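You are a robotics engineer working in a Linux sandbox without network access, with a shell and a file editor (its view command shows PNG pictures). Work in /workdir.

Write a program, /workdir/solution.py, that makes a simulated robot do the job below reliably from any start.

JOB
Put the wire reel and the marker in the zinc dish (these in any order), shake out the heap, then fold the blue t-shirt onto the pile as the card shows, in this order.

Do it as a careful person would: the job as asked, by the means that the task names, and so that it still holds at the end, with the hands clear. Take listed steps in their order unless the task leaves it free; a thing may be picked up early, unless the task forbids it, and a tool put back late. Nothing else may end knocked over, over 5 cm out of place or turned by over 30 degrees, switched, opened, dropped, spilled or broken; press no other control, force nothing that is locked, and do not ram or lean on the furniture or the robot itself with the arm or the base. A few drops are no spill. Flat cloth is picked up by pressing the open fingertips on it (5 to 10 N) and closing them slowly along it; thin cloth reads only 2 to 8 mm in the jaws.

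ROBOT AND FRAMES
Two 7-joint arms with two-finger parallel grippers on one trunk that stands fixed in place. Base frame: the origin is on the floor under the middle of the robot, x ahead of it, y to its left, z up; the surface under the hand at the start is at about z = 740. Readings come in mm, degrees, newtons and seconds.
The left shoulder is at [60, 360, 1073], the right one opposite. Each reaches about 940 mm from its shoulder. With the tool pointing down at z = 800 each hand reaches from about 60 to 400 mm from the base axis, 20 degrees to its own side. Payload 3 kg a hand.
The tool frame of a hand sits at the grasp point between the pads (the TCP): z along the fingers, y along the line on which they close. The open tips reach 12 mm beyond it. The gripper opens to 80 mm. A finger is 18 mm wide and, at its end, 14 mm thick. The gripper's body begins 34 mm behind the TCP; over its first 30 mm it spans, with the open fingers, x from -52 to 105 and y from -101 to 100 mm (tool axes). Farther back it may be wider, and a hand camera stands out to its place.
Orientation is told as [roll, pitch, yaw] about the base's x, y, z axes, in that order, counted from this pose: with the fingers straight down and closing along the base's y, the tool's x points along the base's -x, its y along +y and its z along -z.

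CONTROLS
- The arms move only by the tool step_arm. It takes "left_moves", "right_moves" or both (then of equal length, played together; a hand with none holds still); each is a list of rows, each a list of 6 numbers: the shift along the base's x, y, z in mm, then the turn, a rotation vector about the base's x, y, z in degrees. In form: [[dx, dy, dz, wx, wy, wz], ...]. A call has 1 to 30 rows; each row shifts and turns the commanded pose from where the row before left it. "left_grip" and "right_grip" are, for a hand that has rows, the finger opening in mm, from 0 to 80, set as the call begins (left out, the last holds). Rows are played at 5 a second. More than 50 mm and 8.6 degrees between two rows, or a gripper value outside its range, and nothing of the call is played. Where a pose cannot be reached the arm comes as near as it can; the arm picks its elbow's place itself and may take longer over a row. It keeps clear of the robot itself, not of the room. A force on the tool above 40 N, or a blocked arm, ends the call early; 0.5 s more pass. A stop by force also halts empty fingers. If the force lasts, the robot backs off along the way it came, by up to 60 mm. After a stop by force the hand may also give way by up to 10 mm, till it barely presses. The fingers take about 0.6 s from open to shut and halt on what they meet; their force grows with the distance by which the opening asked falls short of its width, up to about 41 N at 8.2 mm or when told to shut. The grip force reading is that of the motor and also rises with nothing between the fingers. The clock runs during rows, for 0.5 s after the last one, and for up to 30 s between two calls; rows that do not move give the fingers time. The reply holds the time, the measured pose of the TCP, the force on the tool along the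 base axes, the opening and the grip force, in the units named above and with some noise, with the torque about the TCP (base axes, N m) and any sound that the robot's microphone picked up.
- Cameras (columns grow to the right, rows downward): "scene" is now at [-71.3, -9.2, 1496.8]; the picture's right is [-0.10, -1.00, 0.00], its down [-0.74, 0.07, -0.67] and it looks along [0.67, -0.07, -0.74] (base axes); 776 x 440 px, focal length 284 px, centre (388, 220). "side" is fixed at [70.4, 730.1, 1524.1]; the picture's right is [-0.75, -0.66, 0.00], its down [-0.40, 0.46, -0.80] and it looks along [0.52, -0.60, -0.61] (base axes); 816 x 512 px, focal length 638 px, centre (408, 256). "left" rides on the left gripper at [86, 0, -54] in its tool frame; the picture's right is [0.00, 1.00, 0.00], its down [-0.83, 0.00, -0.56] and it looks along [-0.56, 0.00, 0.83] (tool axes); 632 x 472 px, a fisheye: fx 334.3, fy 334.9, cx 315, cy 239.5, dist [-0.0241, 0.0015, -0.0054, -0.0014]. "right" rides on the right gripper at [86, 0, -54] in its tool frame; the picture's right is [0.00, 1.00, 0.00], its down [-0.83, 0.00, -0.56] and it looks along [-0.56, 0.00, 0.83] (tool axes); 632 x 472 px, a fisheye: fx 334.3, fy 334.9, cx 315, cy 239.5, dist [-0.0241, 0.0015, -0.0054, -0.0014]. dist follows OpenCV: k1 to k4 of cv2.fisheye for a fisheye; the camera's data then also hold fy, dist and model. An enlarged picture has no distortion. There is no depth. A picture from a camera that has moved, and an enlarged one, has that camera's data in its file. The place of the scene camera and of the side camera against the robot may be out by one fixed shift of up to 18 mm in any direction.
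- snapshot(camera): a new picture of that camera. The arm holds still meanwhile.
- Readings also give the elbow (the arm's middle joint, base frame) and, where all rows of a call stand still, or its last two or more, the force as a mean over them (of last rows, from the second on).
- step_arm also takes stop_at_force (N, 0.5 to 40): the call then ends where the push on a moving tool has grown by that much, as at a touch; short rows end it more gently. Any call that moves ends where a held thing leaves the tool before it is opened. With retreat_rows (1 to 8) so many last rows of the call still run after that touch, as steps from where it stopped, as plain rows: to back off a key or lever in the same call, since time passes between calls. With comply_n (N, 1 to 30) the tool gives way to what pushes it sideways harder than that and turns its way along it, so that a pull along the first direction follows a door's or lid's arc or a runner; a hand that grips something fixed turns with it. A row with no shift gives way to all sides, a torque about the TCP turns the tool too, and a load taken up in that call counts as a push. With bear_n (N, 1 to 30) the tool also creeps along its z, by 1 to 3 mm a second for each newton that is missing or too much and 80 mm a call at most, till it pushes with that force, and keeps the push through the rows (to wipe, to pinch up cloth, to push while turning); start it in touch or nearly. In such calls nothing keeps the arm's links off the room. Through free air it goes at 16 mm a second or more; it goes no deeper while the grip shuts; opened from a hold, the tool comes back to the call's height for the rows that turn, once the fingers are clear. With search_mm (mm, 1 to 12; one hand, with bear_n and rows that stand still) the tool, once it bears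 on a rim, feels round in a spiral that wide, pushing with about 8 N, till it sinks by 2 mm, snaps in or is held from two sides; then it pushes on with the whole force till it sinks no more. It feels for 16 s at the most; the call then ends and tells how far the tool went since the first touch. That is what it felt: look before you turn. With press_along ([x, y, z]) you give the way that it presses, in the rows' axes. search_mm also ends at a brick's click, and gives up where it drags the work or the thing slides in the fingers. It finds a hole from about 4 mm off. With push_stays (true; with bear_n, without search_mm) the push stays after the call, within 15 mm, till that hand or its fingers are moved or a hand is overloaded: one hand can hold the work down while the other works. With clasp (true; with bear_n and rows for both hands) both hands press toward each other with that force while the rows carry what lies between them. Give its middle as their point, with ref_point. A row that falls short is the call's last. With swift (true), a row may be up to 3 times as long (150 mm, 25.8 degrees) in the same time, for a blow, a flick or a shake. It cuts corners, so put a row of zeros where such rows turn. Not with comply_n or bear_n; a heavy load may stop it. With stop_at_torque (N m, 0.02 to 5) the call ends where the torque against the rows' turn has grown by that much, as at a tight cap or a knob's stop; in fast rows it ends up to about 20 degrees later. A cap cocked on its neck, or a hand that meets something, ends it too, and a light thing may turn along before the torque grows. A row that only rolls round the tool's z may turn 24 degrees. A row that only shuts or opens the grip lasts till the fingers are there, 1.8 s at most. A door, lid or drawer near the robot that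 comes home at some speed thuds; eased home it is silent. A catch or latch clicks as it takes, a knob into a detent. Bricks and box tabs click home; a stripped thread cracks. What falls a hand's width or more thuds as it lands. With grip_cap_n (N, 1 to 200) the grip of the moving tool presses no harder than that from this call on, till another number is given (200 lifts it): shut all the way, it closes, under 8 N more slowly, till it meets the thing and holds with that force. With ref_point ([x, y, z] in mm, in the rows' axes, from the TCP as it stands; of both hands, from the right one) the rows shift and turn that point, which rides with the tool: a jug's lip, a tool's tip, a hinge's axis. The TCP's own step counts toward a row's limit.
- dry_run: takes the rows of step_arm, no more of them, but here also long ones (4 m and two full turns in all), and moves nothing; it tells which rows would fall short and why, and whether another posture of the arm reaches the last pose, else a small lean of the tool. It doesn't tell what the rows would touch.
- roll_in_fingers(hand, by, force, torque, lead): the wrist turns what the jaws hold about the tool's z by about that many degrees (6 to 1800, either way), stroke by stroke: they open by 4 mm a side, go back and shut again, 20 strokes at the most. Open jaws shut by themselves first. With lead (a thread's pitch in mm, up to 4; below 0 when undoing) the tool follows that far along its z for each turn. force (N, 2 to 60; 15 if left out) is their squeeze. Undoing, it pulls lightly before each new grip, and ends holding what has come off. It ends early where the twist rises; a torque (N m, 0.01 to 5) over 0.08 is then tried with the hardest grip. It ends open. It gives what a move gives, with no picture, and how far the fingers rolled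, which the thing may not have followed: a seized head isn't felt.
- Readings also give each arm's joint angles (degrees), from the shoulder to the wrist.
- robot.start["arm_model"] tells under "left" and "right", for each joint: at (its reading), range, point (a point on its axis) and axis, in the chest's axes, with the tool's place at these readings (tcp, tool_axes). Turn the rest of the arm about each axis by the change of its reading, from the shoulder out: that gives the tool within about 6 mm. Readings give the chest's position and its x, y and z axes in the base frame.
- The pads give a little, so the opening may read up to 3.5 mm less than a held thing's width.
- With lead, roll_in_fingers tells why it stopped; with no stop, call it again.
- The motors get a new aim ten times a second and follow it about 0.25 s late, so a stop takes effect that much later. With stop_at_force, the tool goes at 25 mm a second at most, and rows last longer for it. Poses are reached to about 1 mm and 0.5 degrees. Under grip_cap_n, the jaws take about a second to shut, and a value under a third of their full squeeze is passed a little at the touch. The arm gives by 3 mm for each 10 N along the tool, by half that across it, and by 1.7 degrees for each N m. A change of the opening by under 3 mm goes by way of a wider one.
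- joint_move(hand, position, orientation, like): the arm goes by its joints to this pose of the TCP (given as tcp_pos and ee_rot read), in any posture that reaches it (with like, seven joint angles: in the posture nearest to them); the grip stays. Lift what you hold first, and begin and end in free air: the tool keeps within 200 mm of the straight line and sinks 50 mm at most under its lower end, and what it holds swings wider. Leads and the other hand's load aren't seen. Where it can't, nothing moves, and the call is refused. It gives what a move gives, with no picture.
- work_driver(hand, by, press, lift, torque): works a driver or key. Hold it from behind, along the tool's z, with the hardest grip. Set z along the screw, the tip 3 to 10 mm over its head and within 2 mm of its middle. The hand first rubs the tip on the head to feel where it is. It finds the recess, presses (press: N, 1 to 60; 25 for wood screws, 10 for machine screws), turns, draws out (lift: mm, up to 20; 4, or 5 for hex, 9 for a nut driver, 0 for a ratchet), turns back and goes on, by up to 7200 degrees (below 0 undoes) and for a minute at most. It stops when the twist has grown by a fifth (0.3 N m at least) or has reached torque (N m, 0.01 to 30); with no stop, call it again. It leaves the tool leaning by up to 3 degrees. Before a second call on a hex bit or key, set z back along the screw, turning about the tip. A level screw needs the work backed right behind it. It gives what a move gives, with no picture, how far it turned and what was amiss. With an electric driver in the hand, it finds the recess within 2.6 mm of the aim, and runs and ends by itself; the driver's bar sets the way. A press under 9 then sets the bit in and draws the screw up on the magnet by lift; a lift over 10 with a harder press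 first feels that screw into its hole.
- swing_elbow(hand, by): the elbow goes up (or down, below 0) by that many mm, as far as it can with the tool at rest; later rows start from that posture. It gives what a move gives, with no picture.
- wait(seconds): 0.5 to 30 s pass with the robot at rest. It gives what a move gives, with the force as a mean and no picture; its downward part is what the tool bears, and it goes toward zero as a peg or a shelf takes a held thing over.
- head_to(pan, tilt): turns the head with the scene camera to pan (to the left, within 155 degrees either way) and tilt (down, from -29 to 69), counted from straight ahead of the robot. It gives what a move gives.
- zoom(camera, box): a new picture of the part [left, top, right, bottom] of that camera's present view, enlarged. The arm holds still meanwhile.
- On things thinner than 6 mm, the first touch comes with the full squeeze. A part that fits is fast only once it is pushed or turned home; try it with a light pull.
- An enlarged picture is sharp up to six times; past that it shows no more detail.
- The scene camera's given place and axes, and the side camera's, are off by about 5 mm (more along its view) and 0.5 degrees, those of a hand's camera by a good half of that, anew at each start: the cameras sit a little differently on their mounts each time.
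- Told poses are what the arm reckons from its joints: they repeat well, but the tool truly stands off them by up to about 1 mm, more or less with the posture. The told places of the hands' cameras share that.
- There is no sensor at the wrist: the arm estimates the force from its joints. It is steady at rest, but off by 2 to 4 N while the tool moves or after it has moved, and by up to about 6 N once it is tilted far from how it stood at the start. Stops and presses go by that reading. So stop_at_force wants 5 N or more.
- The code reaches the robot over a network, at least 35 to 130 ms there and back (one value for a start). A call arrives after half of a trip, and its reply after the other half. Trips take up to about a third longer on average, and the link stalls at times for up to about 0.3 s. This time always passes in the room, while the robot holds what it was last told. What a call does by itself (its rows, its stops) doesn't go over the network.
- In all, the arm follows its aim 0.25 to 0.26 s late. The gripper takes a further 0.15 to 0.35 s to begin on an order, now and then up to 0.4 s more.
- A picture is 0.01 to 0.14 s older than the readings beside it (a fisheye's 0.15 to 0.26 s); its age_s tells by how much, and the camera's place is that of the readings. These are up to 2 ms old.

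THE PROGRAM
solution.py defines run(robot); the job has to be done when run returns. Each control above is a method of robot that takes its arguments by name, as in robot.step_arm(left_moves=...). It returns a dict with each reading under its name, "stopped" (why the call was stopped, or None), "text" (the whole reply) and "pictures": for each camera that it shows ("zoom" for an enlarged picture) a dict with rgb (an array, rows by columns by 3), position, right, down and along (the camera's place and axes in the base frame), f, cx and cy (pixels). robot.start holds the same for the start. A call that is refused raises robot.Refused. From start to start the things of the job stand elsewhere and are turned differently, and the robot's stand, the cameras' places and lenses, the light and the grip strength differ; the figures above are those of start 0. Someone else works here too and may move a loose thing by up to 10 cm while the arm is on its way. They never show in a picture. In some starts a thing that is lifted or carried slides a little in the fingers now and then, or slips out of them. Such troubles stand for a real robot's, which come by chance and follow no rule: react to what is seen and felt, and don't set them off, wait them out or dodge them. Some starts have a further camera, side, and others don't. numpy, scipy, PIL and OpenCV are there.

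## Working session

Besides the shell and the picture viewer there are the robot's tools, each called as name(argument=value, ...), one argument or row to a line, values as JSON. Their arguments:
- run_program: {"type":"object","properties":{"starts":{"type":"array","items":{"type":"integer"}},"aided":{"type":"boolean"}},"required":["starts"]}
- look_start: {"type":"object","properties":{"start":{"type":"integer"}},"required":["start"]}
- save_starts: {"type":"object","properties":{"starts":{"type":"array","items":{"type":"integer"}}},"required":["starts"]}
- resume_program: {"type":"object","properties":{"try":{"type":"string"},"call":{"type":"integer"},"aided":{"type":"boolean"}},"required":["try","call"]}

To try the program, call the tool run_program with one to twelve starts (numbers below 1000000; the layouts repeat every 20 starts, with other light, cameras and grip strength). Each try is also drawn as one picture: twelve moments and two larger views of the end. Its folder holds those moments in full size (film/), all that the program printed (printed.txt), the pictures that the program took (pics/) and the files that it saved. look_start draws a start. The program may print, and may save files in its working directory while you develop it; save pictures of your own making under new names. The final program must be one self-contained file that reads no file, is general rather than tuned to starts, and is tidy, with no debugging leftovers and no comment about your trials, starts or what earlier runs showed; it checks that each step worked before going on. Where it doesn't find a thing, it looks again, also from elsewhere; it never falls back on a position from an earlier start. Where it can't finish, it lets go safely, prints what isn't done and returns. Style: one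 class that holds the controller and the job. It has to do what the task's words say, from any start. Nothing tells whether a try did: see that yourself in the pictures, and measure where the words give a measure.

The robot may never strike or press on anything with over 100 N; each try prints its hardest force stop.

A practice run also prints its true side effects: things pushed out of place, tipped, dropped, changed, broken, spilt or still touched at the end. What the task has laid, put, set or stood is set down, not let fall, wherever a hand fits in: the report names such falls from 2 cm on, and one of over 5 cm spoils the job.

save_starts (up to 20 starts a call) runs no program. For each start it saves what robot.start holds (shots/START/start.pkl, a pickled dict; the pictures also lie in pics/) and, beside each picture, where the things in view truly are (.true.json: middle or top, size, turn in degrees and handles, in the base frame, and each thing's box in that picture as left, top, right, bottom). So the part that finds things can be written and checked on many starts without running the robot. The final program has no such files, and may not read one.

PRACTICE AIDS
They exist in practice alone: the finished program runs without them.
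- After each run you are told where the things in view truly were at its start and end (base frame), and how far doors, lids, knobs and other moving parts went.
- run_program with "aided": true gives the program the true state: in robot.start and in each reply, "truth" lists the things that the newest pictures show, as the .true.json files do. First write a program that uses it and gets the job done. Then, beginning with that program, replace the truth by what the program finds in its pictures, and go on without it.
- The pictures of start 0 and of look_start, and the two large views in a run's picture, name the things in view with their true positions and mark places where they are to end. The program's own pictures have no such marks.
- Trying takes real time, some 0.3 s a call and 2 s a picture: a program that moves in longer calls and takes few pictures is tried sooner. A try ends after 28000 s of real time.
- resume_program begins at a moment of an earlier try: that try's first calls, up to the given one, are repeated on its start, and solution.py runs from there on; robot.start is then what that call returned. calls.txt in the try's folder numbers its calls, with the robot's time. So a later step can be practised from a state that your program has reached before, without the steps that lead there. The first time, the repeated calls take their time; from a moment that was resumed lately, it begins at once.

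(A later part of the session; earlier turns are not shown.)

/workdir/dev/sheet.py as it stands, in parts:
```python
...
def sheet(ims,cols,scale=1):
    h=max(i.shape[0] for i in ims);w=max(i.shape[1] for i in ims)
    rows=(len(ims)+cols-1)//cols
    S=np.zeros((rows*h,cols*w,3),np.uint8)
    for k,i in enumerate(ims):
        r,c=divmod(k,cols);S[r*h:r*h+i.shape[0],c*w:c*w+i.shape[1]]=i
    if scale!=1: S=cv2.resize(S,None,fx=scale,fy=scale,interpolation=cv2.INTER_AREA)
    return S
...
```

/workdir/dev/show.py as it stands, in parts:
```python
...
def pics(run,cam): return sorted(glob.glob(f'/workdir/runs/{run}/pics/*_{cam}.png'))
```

```bash
cd /workdir; cat dev/sim/jit.py; cat dev/cam.py dev/show.py dev/sheet.py dev/mk.sh dev/var.py dev/lg.sh
```

```text
"""Tiny Python-subset -> x86-64 compiler. Types: int, float (a vec4; scalars are broadcast), arrays 'V' 'F' 'I'."""
import ast, inspect, ctypes, mmap, struct, textwrap, numpy as np
IT=[0,1,2,6,7,8]      # int temporaries
IV=[3,12,13,14,15,9,10,11]
NT=7                  # xmm temporaries 0..6
class C:
    def __init__(s,fn):
        s.g=fn.__globals__; s.f=ast.parse(textwrap.dedent(inspect.getsource(fn))).body[0]
        s.args=[(a.arg,a.annotation.value) for a in s.f.args.args]
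        s.reg={}; s.use={}; s.gen()
        u=sorted(s.use,key=lambda k:-s.use[k])
        s.reg=dict(zip([k for k in u if s.ty[k]=='f'],range(NT,32)))
        s.reg.update(zip([k for k in u if s.ty[k]!='f'],IV))
        s.gen()
    def e(s,*b): s.b+=bytes(b)
    def modrm(s,r,m):
        if isinstance(m,int): s.e(0xC0|(r&7)<<3|m&7); return
        if m[0]=='c': s.e((r&7)<<3|5); s.cf.append((len(s.b),m[1])); s.b+=b'\0'*4; return
        b,i,sc,d=m
        s.e(0x80|(r&7)<<3|4, (sc<<6)|((4 if i is None else i&7)<<3)|b&7); s.b+=struct.pack('<i',d)
    def xb(s,m,v=False):
        if isinstance(m,int): return (m>>4&1 if v else 0),m>>3&1
        if m[0]=='c': return 0,0
        return (0 if m[1] is None else m[1]>>3),m[0]>>3
    def I(s,op,r,m,w=1):
        X,B=s.xb(m); s.e(0x40|w<<3|(r>>3)<<2|X<<1|B,*op); s.modrm(r,m)
    def V(s,op,r,v,m,mm=1,pp=0,w=0,imm=None):
        X,B=s.xb(m,True)
        if imm is not None and not isinstance(m,int): assert m[0]!='c'
        s.e(0x62,(~r>>3&1)<<7|(1-X)<<6|(1-B)<<5|(~r>>4&1)<<4|mm,w<<7|(~v&15)<<3|4|pp,(~v>>4&1)<<3,op); s.modrm(r,m)
        if imm is not None: s.e(imm)
    def const(s,*v):
        k=struct.pack('<4f',*(v*4)[:4]) if not isinstance(v[0],bytes) else v[0]
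        return ('c',s.cs.setdefault(k,len(s.cs)))
    def loc(s,n):
        s.use[n]=s.use.get(n,0)+5**s.depth
        if n in s.reg: return s.reg[n]
        return (4,None,0,16*s.slot.setdefault(n,len(s.slot)))
    def label(s): s.nl+=1; return s.nl
    def mark(s,l): s.lab[l]=len(s.b)
    def jmp(s,l,cc=None):
        s.e(0xE9) if cc is None else s.e(0x0F,0x80|cc)
        s.jf.append((len(s.b),l)); s.b+=b'\0'*4
    def cval(s,n):
        if isinstance(n,ast.Constant): return n.value
        if isinstance(n,ast.Name) and n.id not in s.ty: return s.g[n.id]
        if isinstance(n,ast.UnaryOp) and isinstance(n.op,ast.USub):
            v=s.cval(n.operand); return None if v is None else -v
    def t(s,n):
        c=s.cval(n)
        if c is not None: return 'i' if isinstance(c,int) else 'f'
        if isinstance(n,ast.Name): return s.ty[n.id]
        if isinstance(n,ast.Subscript): return 'i' if s.ty[n.value.id]=='I' else 'f'
        if isinstance(n,ast.UnaryOp): return s.t(n.operand)
        if isinstance(n,ast.BinOp): return 'f' if isinstance(n.op,ast.Div) or 'f' in(s.t(n.left),s.t(n.right)) else 'i'
        f=n.func.id
        if f in('min','max'): return 'f' if 'f' in map(s.t,n.args) else 'i'
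        return 'i' if f=='int' else 'f'
    def addr(s,n,d):
        k=s.ty[n.value.id]; ix=n.slice; off=0
        if isinstance(ix,ast.BinOp) and isinstance(ix.op,ast.Add) and s.cval(ix.right) is not None: off=s.cval(ix.right); ix=ix.left
        r=s.ir(ix,d)
        if k=='V': s.I([0x8D],IT[d],(r,r,0,0)); r=IT[d]
        b=s.loc(n.value.id)
        if not isinstance(b,int): s.I([0x8B],IT[d+1],b); b=IT[d+1]
        return (b,r,3 if k=='V' else 2,off*(16 if k=='V' else 4))
    def ir(s,n,d,x=0):
        if isinstance(n,ast.Name) and n.id in s.ty:
            l=s.loc(n.id)
            if isinstance(l,int): return l
        return s.ie(n,d,x)
    def ie(s,n,d,x=0):
        assert s.t(n)!='f',ast.dump(n)
        r=IT[d]; c=s.cval(n)
        if c is not None: s.I([0xC7],0,r); s.b+=struct.pack('<i',c)
        elif isinstance(n,ast.Name): s.I([0x8B],r,s.loc(n.id))
        elif isinstance(n,ast.Subscript): s.I([0x63],r,s.addr(n,d))
        elif isinstance(n,ast.UnaryOp): s.ie(n.operand,d,x); s.I([0xF7],3,r)
        elif isinstance(n,ast.BinOp):
            s.ie(n.left,d,x); o=type(n.op).__name__
            if o in('LShift','RShift'): s.I([0xC1],4 if o=='LShift' else 7,r); s.e(s.cval(n.right))
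            else: s.I({'Add':[3],'Sub':[0x2B],'Mult':[0x0F,0xAF],'BitAnd':[0x23],'BitOr':[0x0B],'BitXor':[0x33]}[o],r,s.ir(n.right,d+1,x))
        elif n.func.id=='int': s.V(0x2C,r,0,s.fr(n.args[0],NT-2 if x==0 else x,d),pp=2,w=1)
        else:
            s.ie(n.args[0],d,x); q=s.ir(n.args[1],d+1,x); s.I([0x3B],r,q); s.I([0x0F,0x4F if n.func.id=='min' else 0x4C],r,q)
        return r
    def fm(s,n,x,d):
        c=s.cval(n)
        if c is not None: return s.const(float(c))
        if isinstance(n,ast.Name) and s.ty[n.id]=='f': return s.loc(n.id)
        if isinstance(n,ast.Subscript) and s.ty[n.value.id]=='V': return s.addr(n,d)
        return s.fe(n,x,d)
    def fr(s,n,x,d):
        m=s.fm(n,x,d)
        if isinstance(m,int): return m
        s.V(0x10,x,0,m); return x
    def perm(s,r,m,k): s.V(4,r,0,m,mm=3,pp=1,imm=k)
    def fe(s,n,x,d):
        assert x<NT,'expression too deep: '+ast.unparse(n)
        if s.t(n)=='i': s.V(0x2A,x,x,s.ir(n,d,x),pp=2,w=1); s.perm(x,x,0)
        elif isinstance(n,ast.Subscript): s.V(0x18,x,0,s.addr(n,d),mm=2,pp=1)
        elif isinstance(n,ast.UnaryOp): s.V(0x57,x,s.fr(n.operand,x,d),s.const(-0.0))
        elif isinstance(n,ast.BinOp):
            a=s.fr(n.left,x,d); s.V({'Add':0x58,'Sub':0x5C,'Mult':0x59,'Div':0x5E}[type(n.op).__name__],x,a,s.fm(n.right,x+(a==x),d))
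        else:
            f=n.func.id; a=s.fr(n.args[0],x,d)
            if f in('min','max'): s.V(0x5D if f=='min' else 0x5F,x,a,s.fm(n.args[1],x+1,d))
            elif f=='dot':
                assert x+1<NT
                s.V(0x59,x,a,s.fm(n.args[1],x+1,d)); s.perm(x+1,x,0xB1); s.V(0x58,x,x,x+1); s.perm(x+1,x,0x4E); s.V(0x58,x,x,x+1)
            elif f=='cross':
                assert x+3<NT
                b=s.fr(n.args[1],x+1,d); s.perm(x+2,b,0xC9); s.V(0x59,x+2,x+2,a); s.perm(x+3,a,0xC9); s.V(0x59,x+3,x+3,b); s.V(0x5C,x,x+2,x+3); s.perm(x,x,0xC9)
            elif f=='sqrt': s.V(0x51,x,0,a)
            elif f=='rsqrt': s.V(0x4E,x,0,a,mm=2,pp=1)
            elif f=='rcp': s.V(0x4C,x,0,a,mm=2,pp=1)
            elif f=='floor': s.V(8,x,0,a,mm=3,pp=1,imm=9)
            elif f=='abs': s.V(0x54,x,a,s.const(b'\xff\xff\xff\x7f'*4))
            elif f in 'XYZW': s.perm(x,a,0x55*'XYZW'.index(f))
            elif f=='float':
                if a!=x: s.V(0x10,x,0,a)
            else: raise NameError(f)
        return x
    def cond(s,n,l,when):
        if isinstance(n,ast.UnaryOp): return s.cond(n.operand,l,not when)
        if isinstance(n,ast.BoolOp):
            if isinstance(n.op,ast.Or)==when:
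                for v in n.values: s.cond(v,l,when)
            else:
                k=s.label()
                for v in n.values[:-1]: s.cond(v,k,not when)
                s.cond(n.values[-1],l,when); s.mark(k)
            return
        assert len(n.ops)==1
        a,b,o=n.left,n.comparators[0],type(n.ops[0]).__name__
        if 'f' in(s.t(a),s.t(b)):
            s.V(0x2E,s.fr(a,0,0),0,s.fm(b,1,0)); cc={'Lt':2,'GtE':3,'Eq':4,'NotEq':5,'LtE':6,'Gt':7}[o]
        else:
            s.I([0x3B],s.ir(a,0),s.ir(b,1)); cc={'Lt':12,'GtE':13,'Eq':4,'NotEq':5,'LtE':14,'Gt':15}[o]
        s.jmp(l,cc if when else cc^1)
    def assign(s,t,v):
        if isinstance(t,ast.Name):
            k=s.ty.get(t.id) or s.t(v)
            if k=='f': r=s.fr(v,0,0); s.ty[t.id]=k; s.V(0x11,r,0,s.loc(t.id))
            else: r=s.ir(v,0); s.ty[t.id]=k; s.I([0x89],r,s.loc(t.id))
        else:
            k=s.ty[t.value.id]
            if k=='I': r=s.ir(v,0); s.I([0x89],r,s.addr(t,1),w=0)
            else: r=s.fr(v,0,0); s.V(0x11,r,0,s.addr(t,0),pp=2 if k=='F' else 0)
    def block(s,B):
        for n in B:
            if isinstance(n,ast.Assign): s.assign(n.targets[0],n.value)
            elif isinstance(n,ast.AugAssign): s.assign(n.target,ast.BinOp(n.target,n.op,n.value))
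            elif isinstance(n,ast.If):
                a,b=s.label(),s.label(); s.cond(n.test,a,False); s.block(n.body)
                if n.orelse: s.jmp(b)
                s.mark(a); s.block(n.orelse); s.mark(b)
            elif isinstance(n,(ast.For,ast.While)):
                a,b,c=s.label(),s.label(),s.label()
                if isinstance(n,ast.For):
                    r=list(n.iter.args)
                    if len(r)==1: r=[ast.Constant(0)]+r
                    if len(r)==2: r.append(ast.Constant(1))
                    end=ast.Name(f'_e{a}'); s.assign(end,r[1]); s.assign(n.target,r[0]); test=ast.Compare(n.target,[ast.Lt()],[end])
                else: test=n.test
                s.depth+=1; s.cond(test,c,False); s.mark(a); s.loops.append((b,c)); s.block(n.body); s.loops.pop(); s.mark(b)
                if isinstance(n,ast.For): s.assign(n.target,ast.BinOp(n.target,ast.Add(),r[2]))
                s.cond(test,a,True); s.mark(c); s.depth-=1
            elif isinstance(n,ast.Continue): s.jmp(s.loops[-1][0])
            elif isinstance(n,ast.Break): s.jmp(s.loops[-1][1])
            elif isinstance(n,ast.Return): s.ie(n.value,0); s.jmp(0)
            elif not isinstance(n,(ast.Expr,ast.Pass)): raise SyntaxError(ast.dump(n))
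    def gen(s):
        s.b=bytearray(); s.cs={}; s.cf=[]; s.jf=[]; s.lab={}; s.nl=0; s.slot={}; s.depth=0; s.loops=[]; s.ty=dict(s.args)
        s.e(0x53,0x41,0x54,0x41,0x55,0x41,0x56,0x41,0x57,0x55,0x48,0x89,0xE5,0x48,0x81,0xEC,0,0x0F,0,0,0x48,0x83,0xE4,0xC0)
        for k,(n,t) in enumerate(s.args):
            if t=='f': s.V(0x18,0,0,(7,None,0,8*k),mm=2,pp=1); s.V(0x11,0,0,s.loc(n))
            else: s.I([0x8B],0,(7,None,0,8*k)); s.I([0x89],0,s.loc(n))
        s.block(s.f.body); s.mark(0)
        assert len(s.slot)<230
        s.e(0x48,0x89,0xEC,0x5D,0x41,0x5F,0x41,0x5E,0x41,0x5D,0x41,0x5C,0x5B,0xC3)
        while len(s.b)%16: s.e(0x90)
        base=len(s.b)
        for k in s.cs: s.b+=k
        for p,l in s.jf: s.b[p:p+4]=struct.pack('<i',s.lab[l]-p-4)
        for p,i in s.cf: s.b[p:p+4]=struct.pack('<i',base+16*i-p-4)
def jit(fn):
    c=C(fn); m=mmap.mmap(-1,len(c.b),prot=7); m.write(bytes(c.b))
    f=ctypes.CFUNCTYPE(ctypes.c_int64,ctypes.c_char_p)(ctypes.addressof(ctypes.c_char.from_buffer(m)))
    fmt='<'+''.join('f4x' if t=='f' else 'q' for _,t in c.args); T=[t for _,t in c.args]
    def call(*a):
        v=[]
        for x,t in zip(a,T,strict=True):
            if t in 'VFI':
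                assert x.dtype==(np.int32 if t=='I' else np.float32) and x.flags.c_contiguous,(t,x.dtype)
                x=x.ctypes.data
            v.append(x)
        return f(struct.pack(fmt,*v))
    call.m=m
    return call
if __name__=='__main__':
    @jit
    def test(P:'V',Q:'V',O:'V',S:'F',J:'I',n:'i',k:'f'):
        c=0
        for i in range(n):
            a=P[i];b=Q[J[i]]
            O[i]=cross(a,b)*k-a/sqrt(dot(b,b))
            S[i]=max(X(a),abs(Z(b)))+i
            if S[i]>3.5 and not (i==7 or i>=9): c+=min(i,5)*2+int(floor(Y(a)*10))
        return c
    P=np.random.randn(10,4).astype('f');Q=np.random.randn(10,4).astype('f');P[:,3]=Q[:,3]=0
    O=P*0;S=np.zeros(10,'f');J=np.arange(10,dtype=np.int32)[::-1].copy()
    r=test(P,Q,O,S,J,10,2.);b=Q[J,:3]
    print(abs(O[:,:3]-(np.cross(P[:,:3],b)*2-P[:,:3]/np.linalg.norm(b,axis=1)[:,None])).max(),abs(S-np.maximum(P[:,0],abs(b[:,2]))-np.arange(10)).max())
    print(r,sum(min(i,5)*2+int(np.floor(P[i,1]*10)) for i in range(9) if S[i]>3.5 and i!=7))
import json,cv2,numpy as np
def load(path):
    path=path.replace('.png','')
    c=json.load(open(path+'.json'))
    for k in('position','right','down','along'): c[k]=np.array(c[k],float)
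    c['rgb']=cv2.imread(path+'.png')[:,:,::-1].copy()
    return c
def project(c,P):
    d=np.asarray(P,float)-c['position']
    x,y,z=d@c['right'],d@c['down'],d@c['along']
    if c.get('model')=='fisheye':
        r=np.hypot(x,y)+1e-9;t=np.arctan2(r,z);k=c['dist'];t2=t*t
        td=t*(1+t2*(k[0]+t2*(k[1]+t2*(k[2]+t2*k[3]))))
        td=np.where(t>1.3,9,td)
        return np.stack([c['cx']+c['f']*td*x/r,c['cy']+c['fy']*td*y/r],-1)
    z=np.maximum(z,1e-3)
    return np.stack([c['cx']+c['f']*x/z,c['cy']+c['f']*y/z],-1)
def rays(c,uv):
    uv=np.asarray(uv,float)
    a=(uv[...,0]-c['cx'])/c['f'];b=(uv[...,1]-c['cy'])/c.get('fy',c['f'])
    if c.get('model')=='fisheye':
        td=np.hypot(a,b)+1e-9;t=td.copy();k=c['dist']
        for _ in range(8):
            t2=t*t;t=td/(1+t2*(k[0]+t2*(k[1]+t2*(k[2]+t2*k[3]))))
        s=np.sin(t)/td;v=np.stack([a*s,b*s,np.cos(t)],-1)
    else:
        v=np.stack([a,b,np.ones_like(a)],-1);v/=np.linalg.norm(v,axis=-1,keepdims=True)
    return v@np.stack([c['right'],c['down'],c['along']])
def onplane(c,uv,z=740):
    r=rays(c,uv);return c['position']+r*((z-c['position'][2])/r[...,2])[...,None]
def top(c,x0=200,x1=1100,y0=-900,y1=700,res=2,z=740,grid=True):
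    xs=np.arange(x1,x0,-res);ys=np.arange(y1,y0,-res)
    X,Y=np.meshgrid(xs,ys,indexing='ij')
    uv=project(c,np.stack([X,Y,np.full(X.shape,z)],-1)).astype(np.float32)
    im=cv2.remap(c['rgb'],uv[...,0],uv[...,1],cv2.INTER_LINEAR)[:,:,::-1].copy()
    if grid:
        for x in range(int(np.ceil(x0/100))*100,int(x1),100):
            r=int((x1-x)/res);cv2.putText(im,str(x),(2,r+4),0,.4,(0,255,0),1)
            for y in range(int(np.ceil(y0/100))*100,int(y1),100):
                q=int((y1-y)/res);cv2.drawMarker(im,(q,r),(0,255,0),0,5,1)
        for y in range(int(np.ceil(y0/100))*100,int(y1),100):
            cv2.putText(im,str(y),(int((y1-y)/res)-14,12),0,.4,(0,255,0),1)
    return im
import sys,glob
from cam import *
from sheet import sheet
def pics(run,cam): return sorted(glob.glob(f'/workdir/runs/{run}/pics/*_{cam}.png'))
import pickle,cv2,numpy as np,sys
def sheet(ims,cols,scale=1):
    h=max(i.shape[0] for i in ims);w=max(i.shape[1] for i in ims)
    rows=(len(ims)+cols-1)//cols
    S=np.zeros((rows*h,cols*w,3),np.uint8)
    for k,i in enumerate(ims):
        r,c=divmod(k,cols);S[r*h:r*h+i.shape[0],c*w:c*w+i.shape[1]]=i
    if scale!=1: S=cv2.resize(S,None,fx=scale,fy=scale,interpolation=cv2.INTER_AREA)
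    return S
if __name__=='__main__':
    for a in (0,10):
        ims=[]
        for s in range(a,a+10):
            d=pickle.load(open(f'shots/{s}/start.pkl','rb'))
            im=d['pictures']['scene']['rgb'][:,:,::-1].copy()
            cv2.putText(im,str(s),(10,30),0,1,(0,255,0),2)
            ims.append(im)
        cv2.imwrite(f'dev/out/scenes{a}.png',sheet(ims,2))
#!/bin/bash
cat /workdir/dev/lib.py - > /workdir/solution.py
import pickle,sys
def var(d):
    return 'VAR='+repr({tuple(pickle.load(open(f'/workdir/shots/{s}/start.pkl','rb'))['left_tcp_pos']):v for s,v in d.items()})
if __name__=='__main__': print(var(eval(sys.argv[1])))
#!/bin/bash
sed 's/ g[0-9]* q\[[^]]*\]//g; s/ r\[[^]]*\]//g; s/, /,/g' $1/log.txt | cut -c1-${2:-190}
```

View /workdir/start0/pics/000_scene.png

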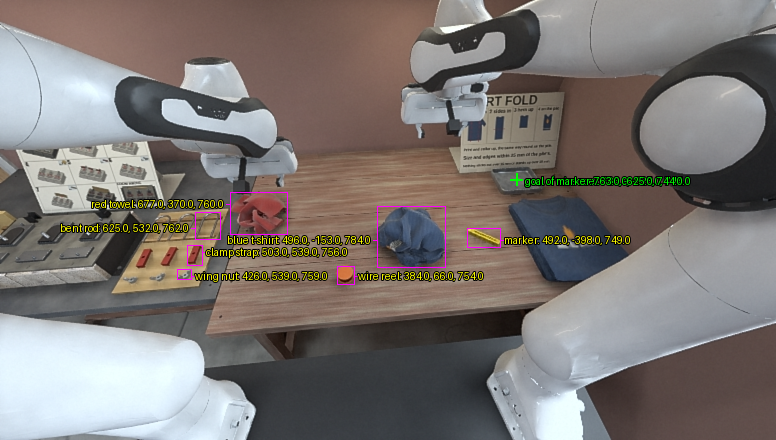

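```bash
cd /workdir; ls runs/007_start14 runs/007_start14/pics runs/007_start14/film; cat runs/007_start14/calls.txt | cut -c1-150; dev/lg.sh runs/007_start14
```

```text
runs/007_start14:
calls.txt
film
film.png
log.txt
pics
printed.txt
solution.py

runs/007_start14/film:
00_0s.png
01_14s.png
02_27s.png
03_35s.png
04_48s.png
05_53s.png
06_62s.png
07_67s.png
08_80s.png
09_81s.png
10_91s.png
11_91s.png

runs/007_start14/pics:
000_left.json
000_left.png
000_right.json
000_right.png
000_scene.json
000_scene.png
000_side.json
000_side.png
021_scene.json
021_scene.png
022_left.json
022_left.png
024_left.json
024_left.png
026_left.json
026_left.png
030_scene.json
030_scene.png
031_right.json
031_right.png
033_right.json
033_right.png
035_right.json
035_right.png
039_scene.json
039_scene.png
040_side.json
040_side.png
046_scene.json
046_scene.png
047_left.json
047_left.png
048_right.json
048_right.png
049_side.json
049_side.png
050_scene.json
050_scene.png
055_left.json
055_left.png
056_right.json
056_right.png
062_scene.json
062_scene.png
063_side.json
063_side.png
070_scene.json
070_scene.png
071_left.json
071_left.png
072_right.json
072_right.png
073_side.json
073_side.png
1 2.5 s step_arm
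2 4.3 s step_arm
3 6.9 s step_arm
4 13.6 s step_arm
5 15.2 s step_arm
6 17.1 s step_arm
7 21.1 s step_arm
8 22.6 s step_arm
9 26.5 s step_arm
10 28.0 s step_arm
11 29.6 s step_arm
12 31.5 s step_arm
13 35.1 s step_arm
14 37.7 s step_arm
15 39.0 s head_to
16 39.0 s snapshot
17 39.1 s snapshot
18 40.9 s step_arm
19 40.9 s snapshot
20 42.3 s step_arm
21 42.3 s snapshot
22 43.9 s step_arm
23 47.7 s step_arm
24 47.7 s snapshot
25 47.8 s snapshot
26 49.2 s step_arm
27 49.2 s snapshot
28 51.0 s step_arm
29 51.1 s snapshot
30 53.5 s step_arm
31 55.8 s step_arm
32 55.8 s snapshot
33 55.9 s snapshot
34 57.9 s step_arm
35 62.3 s step_arm
36 65.3 s step_arm
37 66.7 s head_to
38 66.7 s snapshot
39 66.8 s snapshot
40 66.9 s snapshot
41 66.9 s snapshot
42 67.0 s snapshot
43 69.0 s step_arm
44 70.6 s step_arm
45 73.6 s step_arm
46 73.6 s snapshot
47 73.7 s snapshot
48 76.2 s step_arm
49 77.6 s head_to
50 78.3 s step_arm
51 80.5 s step_arm
52 80.5 s snapshot
53 80.6 s snapshot
54 81.6 s step_arm
55 85.6 s step_arm
56 89.6 s step_arm
57 90.9 s head_to
58 91.0 s snapshot
59 91.0 s snapshot
60 91.1 s snapshot
61 91.2 s snapshot
variant ('BA',True)
    shirt [[503,-147,743],[477,-43,742],[621,-133,752],[436,-122,741],[527,56,744]] top 884.0 open 0.12
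[2.5 +2.5|3] over reel(5) l:[419,450,1149] F[0,3,-1] w79.9 r:[380,191,1014] F[0,1,0] w79.9
[4.3 +1.8|4] down(6) r:[379,191,758] F[1,-1,0] w79.9
[6.9 +2.6|7] grip 0(1) r:[379,192,758] F[2,0,0] w41.6
[13.6 +6.7|18] carry(30) r:[788,-525,806] F[0,0,-4] w41.6
[15.2 +1.6|22] carry(1) r:[788,-526,766] F[1,1,-2] w41.3
[17.1 +1.9|24] grip 62(1) r:[788,-526,765] F[0,1,0] w62.4
[21.1 +4.0|28] over marker(17) r:[439,-270,756] F[1,0,0] w62.4
[22.6 +1.5|30] grip 0(1) r:[439,-271,756] F[-1,0,2] w17.3
[26.5 +3.9|36] carry(16) r:[732,-525,760] F[0,-1,-1] w17.3
[28.0 +1.5|39] grip 30(1) r:[732,-525,760] F[1,0,0] w30.2
[29.6 +1.6|40] up(5) r:[730,-525,944] F[1,0,0] w30.2
[31.5 +1.9|52] over heap(6) l:[480,330,1001] F[0,2,0] w79.9 r:[496,-53,854] F[1,1,-1] w79.9
[35.1 +3.6|125] grip 0(1) r:[496,-53,854] F[0,1,-1] w4.6
[37.7 +2.6|212] lift(10) r:[481,-1,1450] F[-1,-2,-4] w4.6
[39.0 +1.3|243] head 0 25
    shirt [[504,-6,1150],[533,-25,1176],[442,128,1100],[409,-3,1057],[441,73,1123]] top 1483.0 open 0.09
[40.9 +1.9|295] approach(5) l:[409,-9,1082] F[-1,2,0] w79.9
[42.3 +1.4|336] grip 0(1) l:[409,-8,1082] F[0,1,-1] w2.4
[43.9 +1.6|422] level(4) l:[479,131,1399] F[0,2,-2] w2.4 r:[479,-131,1300] F[-1,-2,-3] w4.6
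[47.7 +3.8|531] let go(11) l:[480,0,1660] F[-1,1,-2] w2.4 r:[481,-330,1000] F[-1,-1,-1] w79.7
    shirt [[494,-5,1122],[427,-7,910],[491,-4,1037],[467,-12,1632],[514,73,1398]] top 1685.0 open 0.09
b 3 a 1
[49.2 +1.5|565] approach(4) r:[426,-2,935] F[-1,-2,0] w79.7
[51.0 +1.8|597] grip 0(1) r:[427,-2,935] F[-1,-2,-1] w1.9
[53.5 +2.5|667] spread(5) l:[480,333,1351] F[1,2,-1] w2.4 r:[480,-333,1351] F[1,0,-2] w1.9
[55.8 +2.3|710] taut(5) l:[480,374,1350] F[0,0,-2] w2.4 r:[480,-374,1350] F[0,1,-2] w1.9
    shirt [[458,-62,989],[501,-359,1329],[469,-115,927],[470,364,1315],[486,230,1093]] top 1370.0 open 0.15
[57.9 +2.1|756] to start(3) l:[280,368,1230] F[1,1,-2] w2.4 r:[281,-368,1230] F[0,1,-4] w1.9
[62.3 +4.4|879] lay(15) l:[829,369,776] F[-2,0,0] w2.4 r:[829,-369,775] F[1,1,1] w1.9
[65.3 +3.0|920] let go(8) l:[422,399,1148] F[0,1,-1] w50.2 r:[422,-400,1149] F[2,0,1] w50.2
[66.7 +1.4|922] head 0 50
    shirt [[468,-61,755],[822,-388,744],[411,-112,743],[796,384,747],[575,235,742]] top 773.0 open 0.58
    shirt [[468,-61,755],[822,-388,744],[411,-112,743],[796,384,747],[575,235,742]] top 773.0 open 0.58
    shirt [[468,-61,755],[822,-388,744],[411,-112,743],[796,384,747],[575,235,742]] top 773.0 open 0.58
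[69.0 +2.3|935] over(6) l:[488,-54,768] F[-1,1,0] w50.2 r:[815,-368,771] F[-1,0,1] w50.2
[70.6 +1.6|961] bear(5) l:[489,-54,756] F[-2,3,8] w50.2 r:[816,-365,761] F[-3,0,3] w50.2
[73.6 +3.0|1023] shut(1) l:[490,-54,756] F[-1,1,8] w4.9 r:[818,-365,757] F[-5,-1,7] w2.4
[76.2 +2.6|1086] lift(9) l:[478,201,1496] F[1,1,-2] w4.3 r:[481,-198,1496] F[0,0,-3] w2.4
[77.6 +1.4|1104] head 0 25
[78.3 +0.7|1119] spread(1) l:[481,195,1500] F[1,1,-1] w4.3 r:[480,-195,1499] F[0,0,-4] w2.4
[80.5 +2.2|1149] taut(5) l:[480,234,1499] F[-1,-1,-1] w4.3 r:[480,-235,1500] F[0,2,-2] w2.4
    shirt [[478,234,1488],[480,-237,1485],[439,214,1436],[547,268,979],[424,255,1221]] top 1523.0 open 0.12
[81.6 +1.1|1176] to start(2) l:[282,230,1479] F[1,1,-2] w4.3 r:[282,-229,1479] F[2,0,-3] w2.4
[85.6 +4.0|1257] lay(17) l:[827,230,777] F[-1,-1,2] w4.3 r:[828,-230,777] F[0,2,-1] w2.4
[89.6 +4.0|1289] let go(8) l:[422,400,1150] F[-1,2,1] w49.7 r:[422,-400,1149] F[0,-1,0] w49.7
[90.9 +1.3|1290] head 0 50
    shirt [[832,241,762],[869,-194,774],[766,268,746],[554,224,741],[578,350,742]] top 786.0 open 0.46
```

```bash
cd /workdir/dev; cat > /tmp/a.py <<'E'
import sys;sys.path.insert(0,'/workdir/dev')
from show import *
ims=[]
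for r in ['007_start1','007_start2','007_start3','007_start5','007_start6','007_start7','007_start10','007_start11','007_start12','007_start13','007_start15']:
    p=pics(r,'scene')
    for q in p[-2:]:
        im=cv2.imread(q)[:,140:660].copy();cv2.putText(im,r[4:]+' '+q[-13:-10],(5,20),0,.6,(0,255,0),2);ims.append(im)
cv2.imwrite('/workdir/dev/out/a.png',sheet(ims,5,.75))
E
python3 /tmp/a.py; grep -h variant /workdir/runs/007*/log.txt; ls -d /workdir/runs/007*
```

```text
variant ('AC', True)
variant ('BA', False)
variant ('BC', True)
variant ('BC', False)
variant ('AC', False)
variant ('BA', True)
variant pile
variant ('AC', False)
variant ('AC', True)
variant ('BD', True)
variant ('BD', False)
variant ('BA', True)
/workdir/runs/007_start1
/workdir/runs/007_start10
/workdir/runs/007_start11
/workdir/runs/007_start12
/workdir/runs/007_start13
/workdir/runs/007_start14
/workdir/runs/007_start15
/workdir/runs/007_start2
/workdir/runs/007_start3
/workdir/runs/007_start5
/workdir/runs/007_start6
/workdir/runs/007_start7
```

View /workdir/dev/out/a.png

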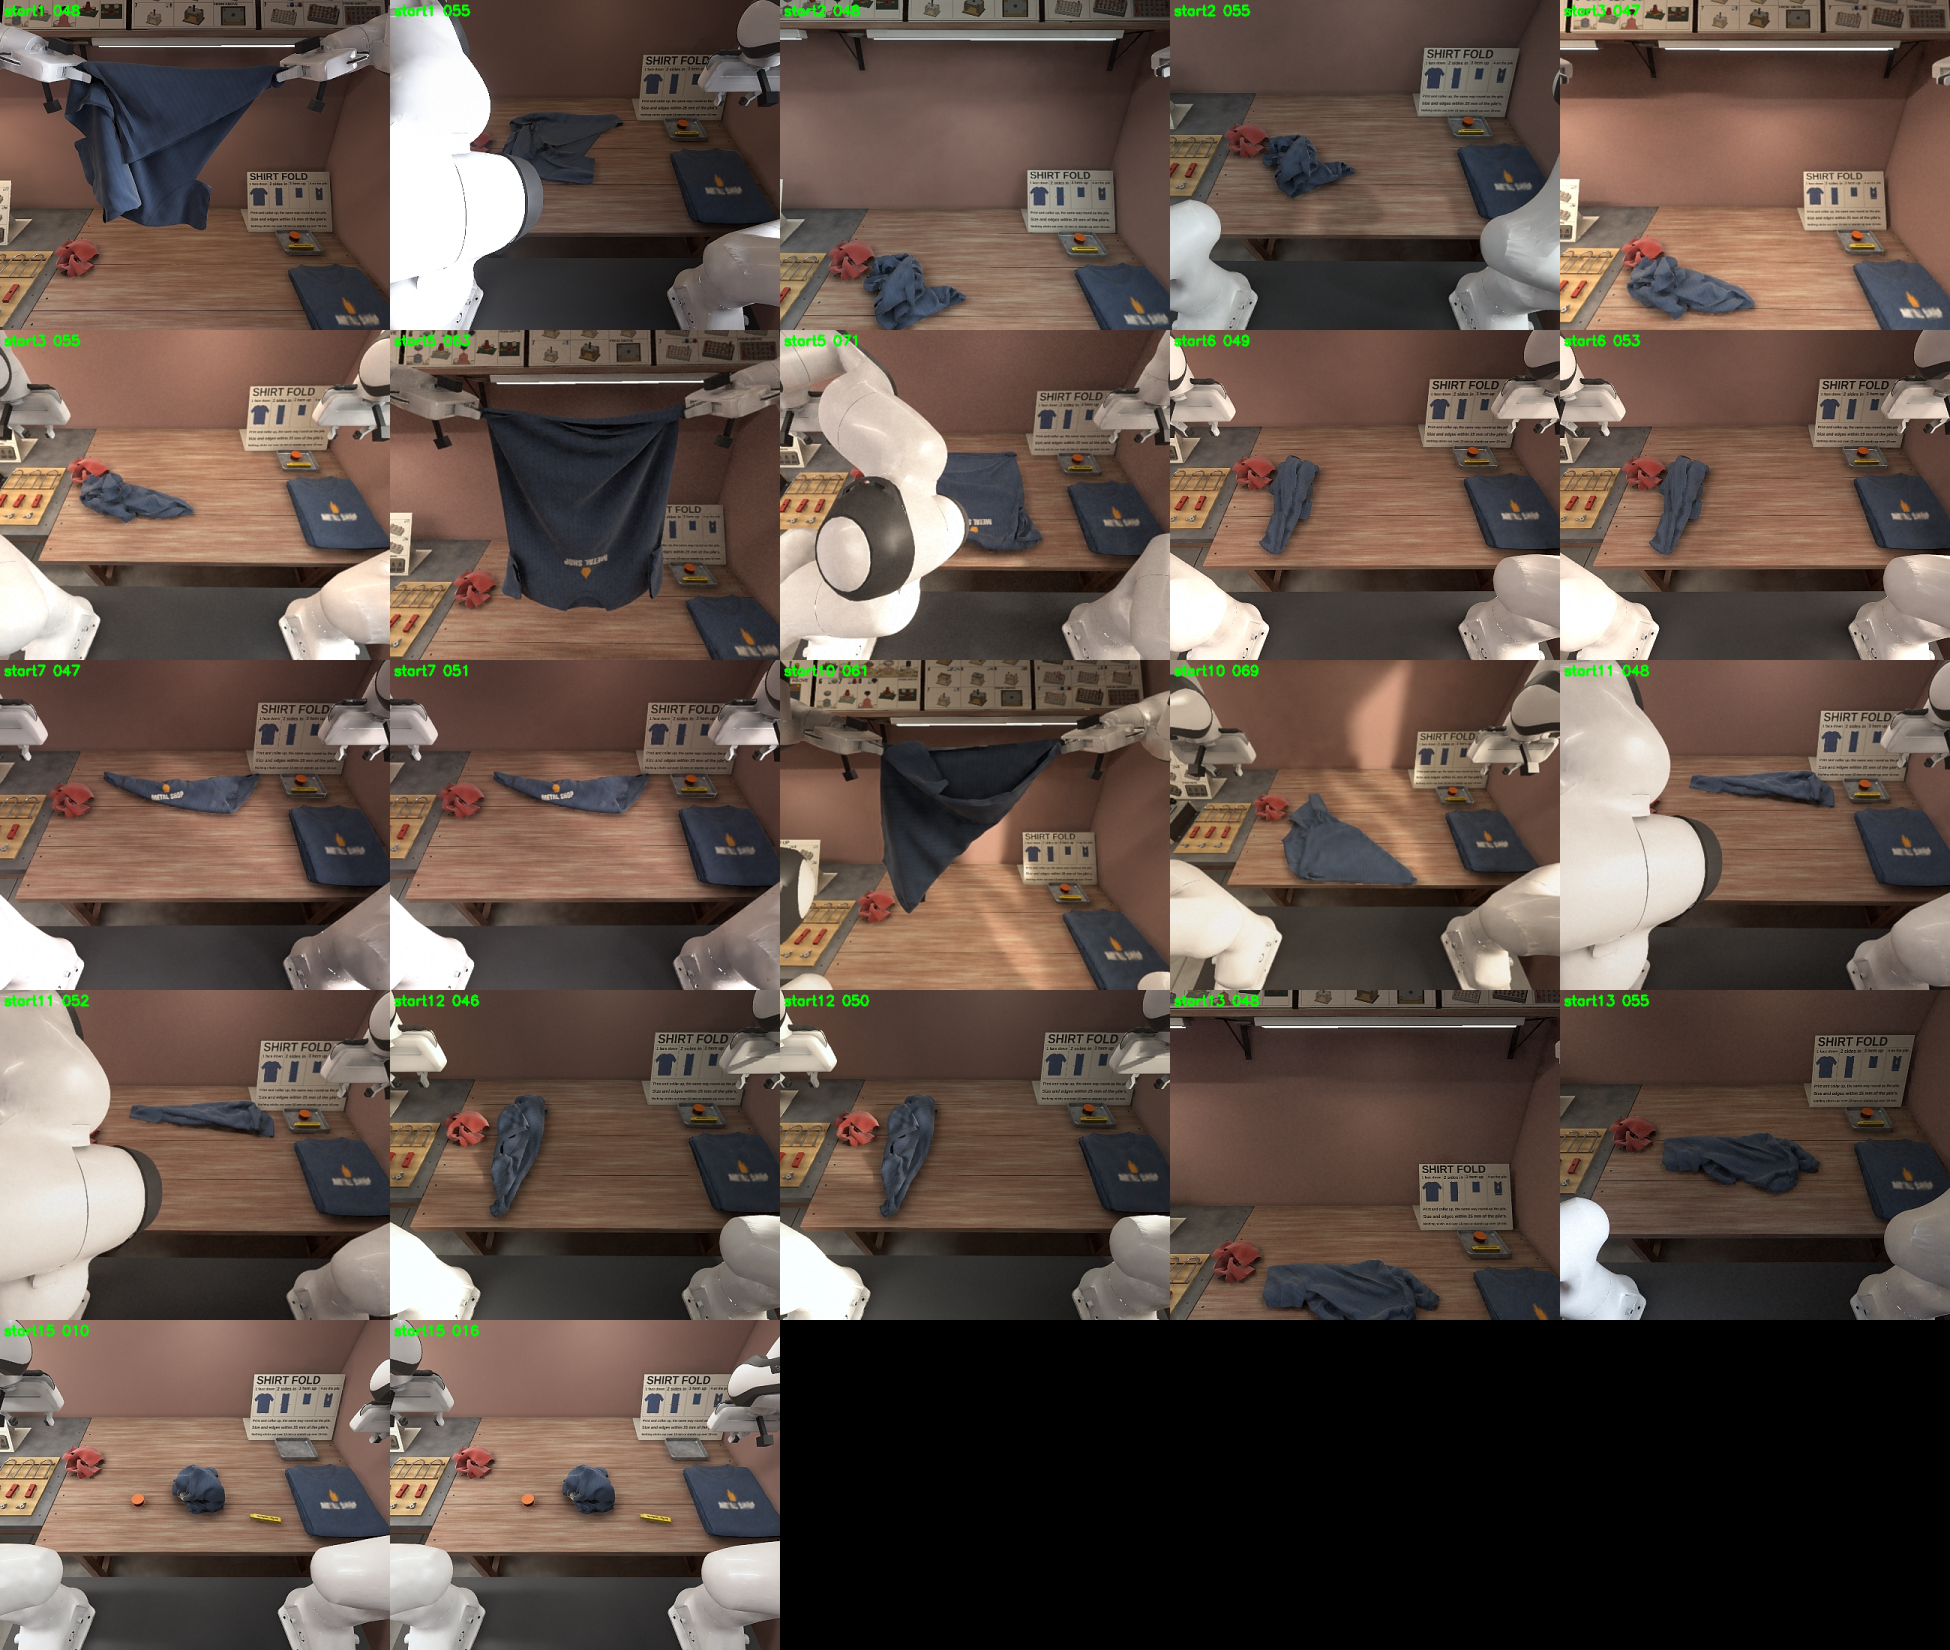

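```bash
cd /workdir/dev; ls /workdir/runs/002_start3/pics /workdir/runs/003_start3/pics /workdir/runs/007_start5/pics| grep png | tr '\n' ' '; cat > /tmp/a.py <<'E'
import sys;sys.path.insert(0,'/workdir/dev')
from show import *
ims=[]
for r,c,k in [('007_start5','scene',2+1),('007_start5','side',1),('007_start5','side',2),('007_start5','side',4),('007_start5','left',-1),('007_start5','right',-1)]:
    p=pics(r,c);print(p[k]);ims.append(cv2.imread(p[k]))
cv2.imwrite('/workdir/dev/out/a.png',sheet(ims,2))
E
python3 /tmp/a.py; dev/lg.sh ../runs/007_start5 2>/dev/null; ./lg.sh ../runs/007_start5 | grep shirt; tail -15 ../runs/007_start5/calls.txt
```

```text
000_left.png 000_right.png 000_scene.png 000_side.png 002_scene.png 003_zoom.png 005_right.png 006_zoom.png 009_right.png 011_right.png 000_left.png 000_right.png 000_scene.png 000_side.png 018_right.png 023_scene.png 024_side.png 026_scene.png 027_side.png 000_left.png 000_right.png 000_scene.png 000_side.png 021_scene.png 022_left.png 024_left.png 026_left.png 030_scene.png 031_right.png 033_right.png 036_right.png 040_scene.png 041_side.png 047_scene.png 048_left.png 049_right.png 050_side.png 051_scene.png 056_left.png 057_right.png 063_scene.png 064_side.png 071_scene.png 072_left.png 073_right.png 074_side.png /workdir/runs/007_start5/pics/040_scene.png
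/workdir/runs/007_start5/pics/041_side.png
/workdir/runs/007_start5/pics/050_side.png
/workdir/runs/007_start5/pics/074_side.png
/workdir/runs/007_start5/pics/072_left.png
/workdir/runs/007_start5/pics/073_right.png
    shirt [[533,57,743],[559,-47,742],[415,44,752],[600,32,741],[509,-146,744]] top 884.0 open 0.12
    shirt [[422,124,1254],[375,45,1181],[462,-8,1005],[542,79,1109],[505,11,1101]] top 1486.0 open 0.08
    shirt [[463,-57,910],[387,-7,1144],[481,-15,1635],[581,-21,1041],[490,72,1387]] top 1682.0 open 0.08
    shirt [[466,-317,909],[477,147,842],[481,302,1321],[491,-295,1317],[495,17,1226]] top 1381.0 open 0.11
    shirt [[372,-327,742],[304,159,747],[832,332,747],[815,-335,741],[695,17,742]] top 777.0 open 0.75
    shirt [[372,-327,742],[304,159,747],[832,332,747],[815,-335,741],[695,17,742]] top 777.0 open 0.75
    shirt [[372,-327,742],[304,159,747],[832,332,747],[815,-335,741],[695,17,742]] top 777.0 open 0.75
    shirt [[481,-225,1477],[480,220,1499],[453,207,948],[447,-227,975],[494,-20,863]] top 1516.0 open 0.1
    shirt [[831,-238,745],[849,222,757],[321,211,751],[334,-198,767],[361,-9,742]] top 798.0 open 0.72
46 81.2 s snapshot
47 84.6 s step_arm
48 86.0 s head_to
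49 87.5 s step_arm
50 89.8 s step_arm
51 89.8 s snapshot
52 89.9 s snapshot
53 91.5 s step_arm
54 96.8 s step_arm
55 100.5 s step_arm
56 101.9 s head_to
57 102.0 s snapshot
58 102.1 s snapshot
59 102.2 s snapshot
60 102.3 s snapshot
```

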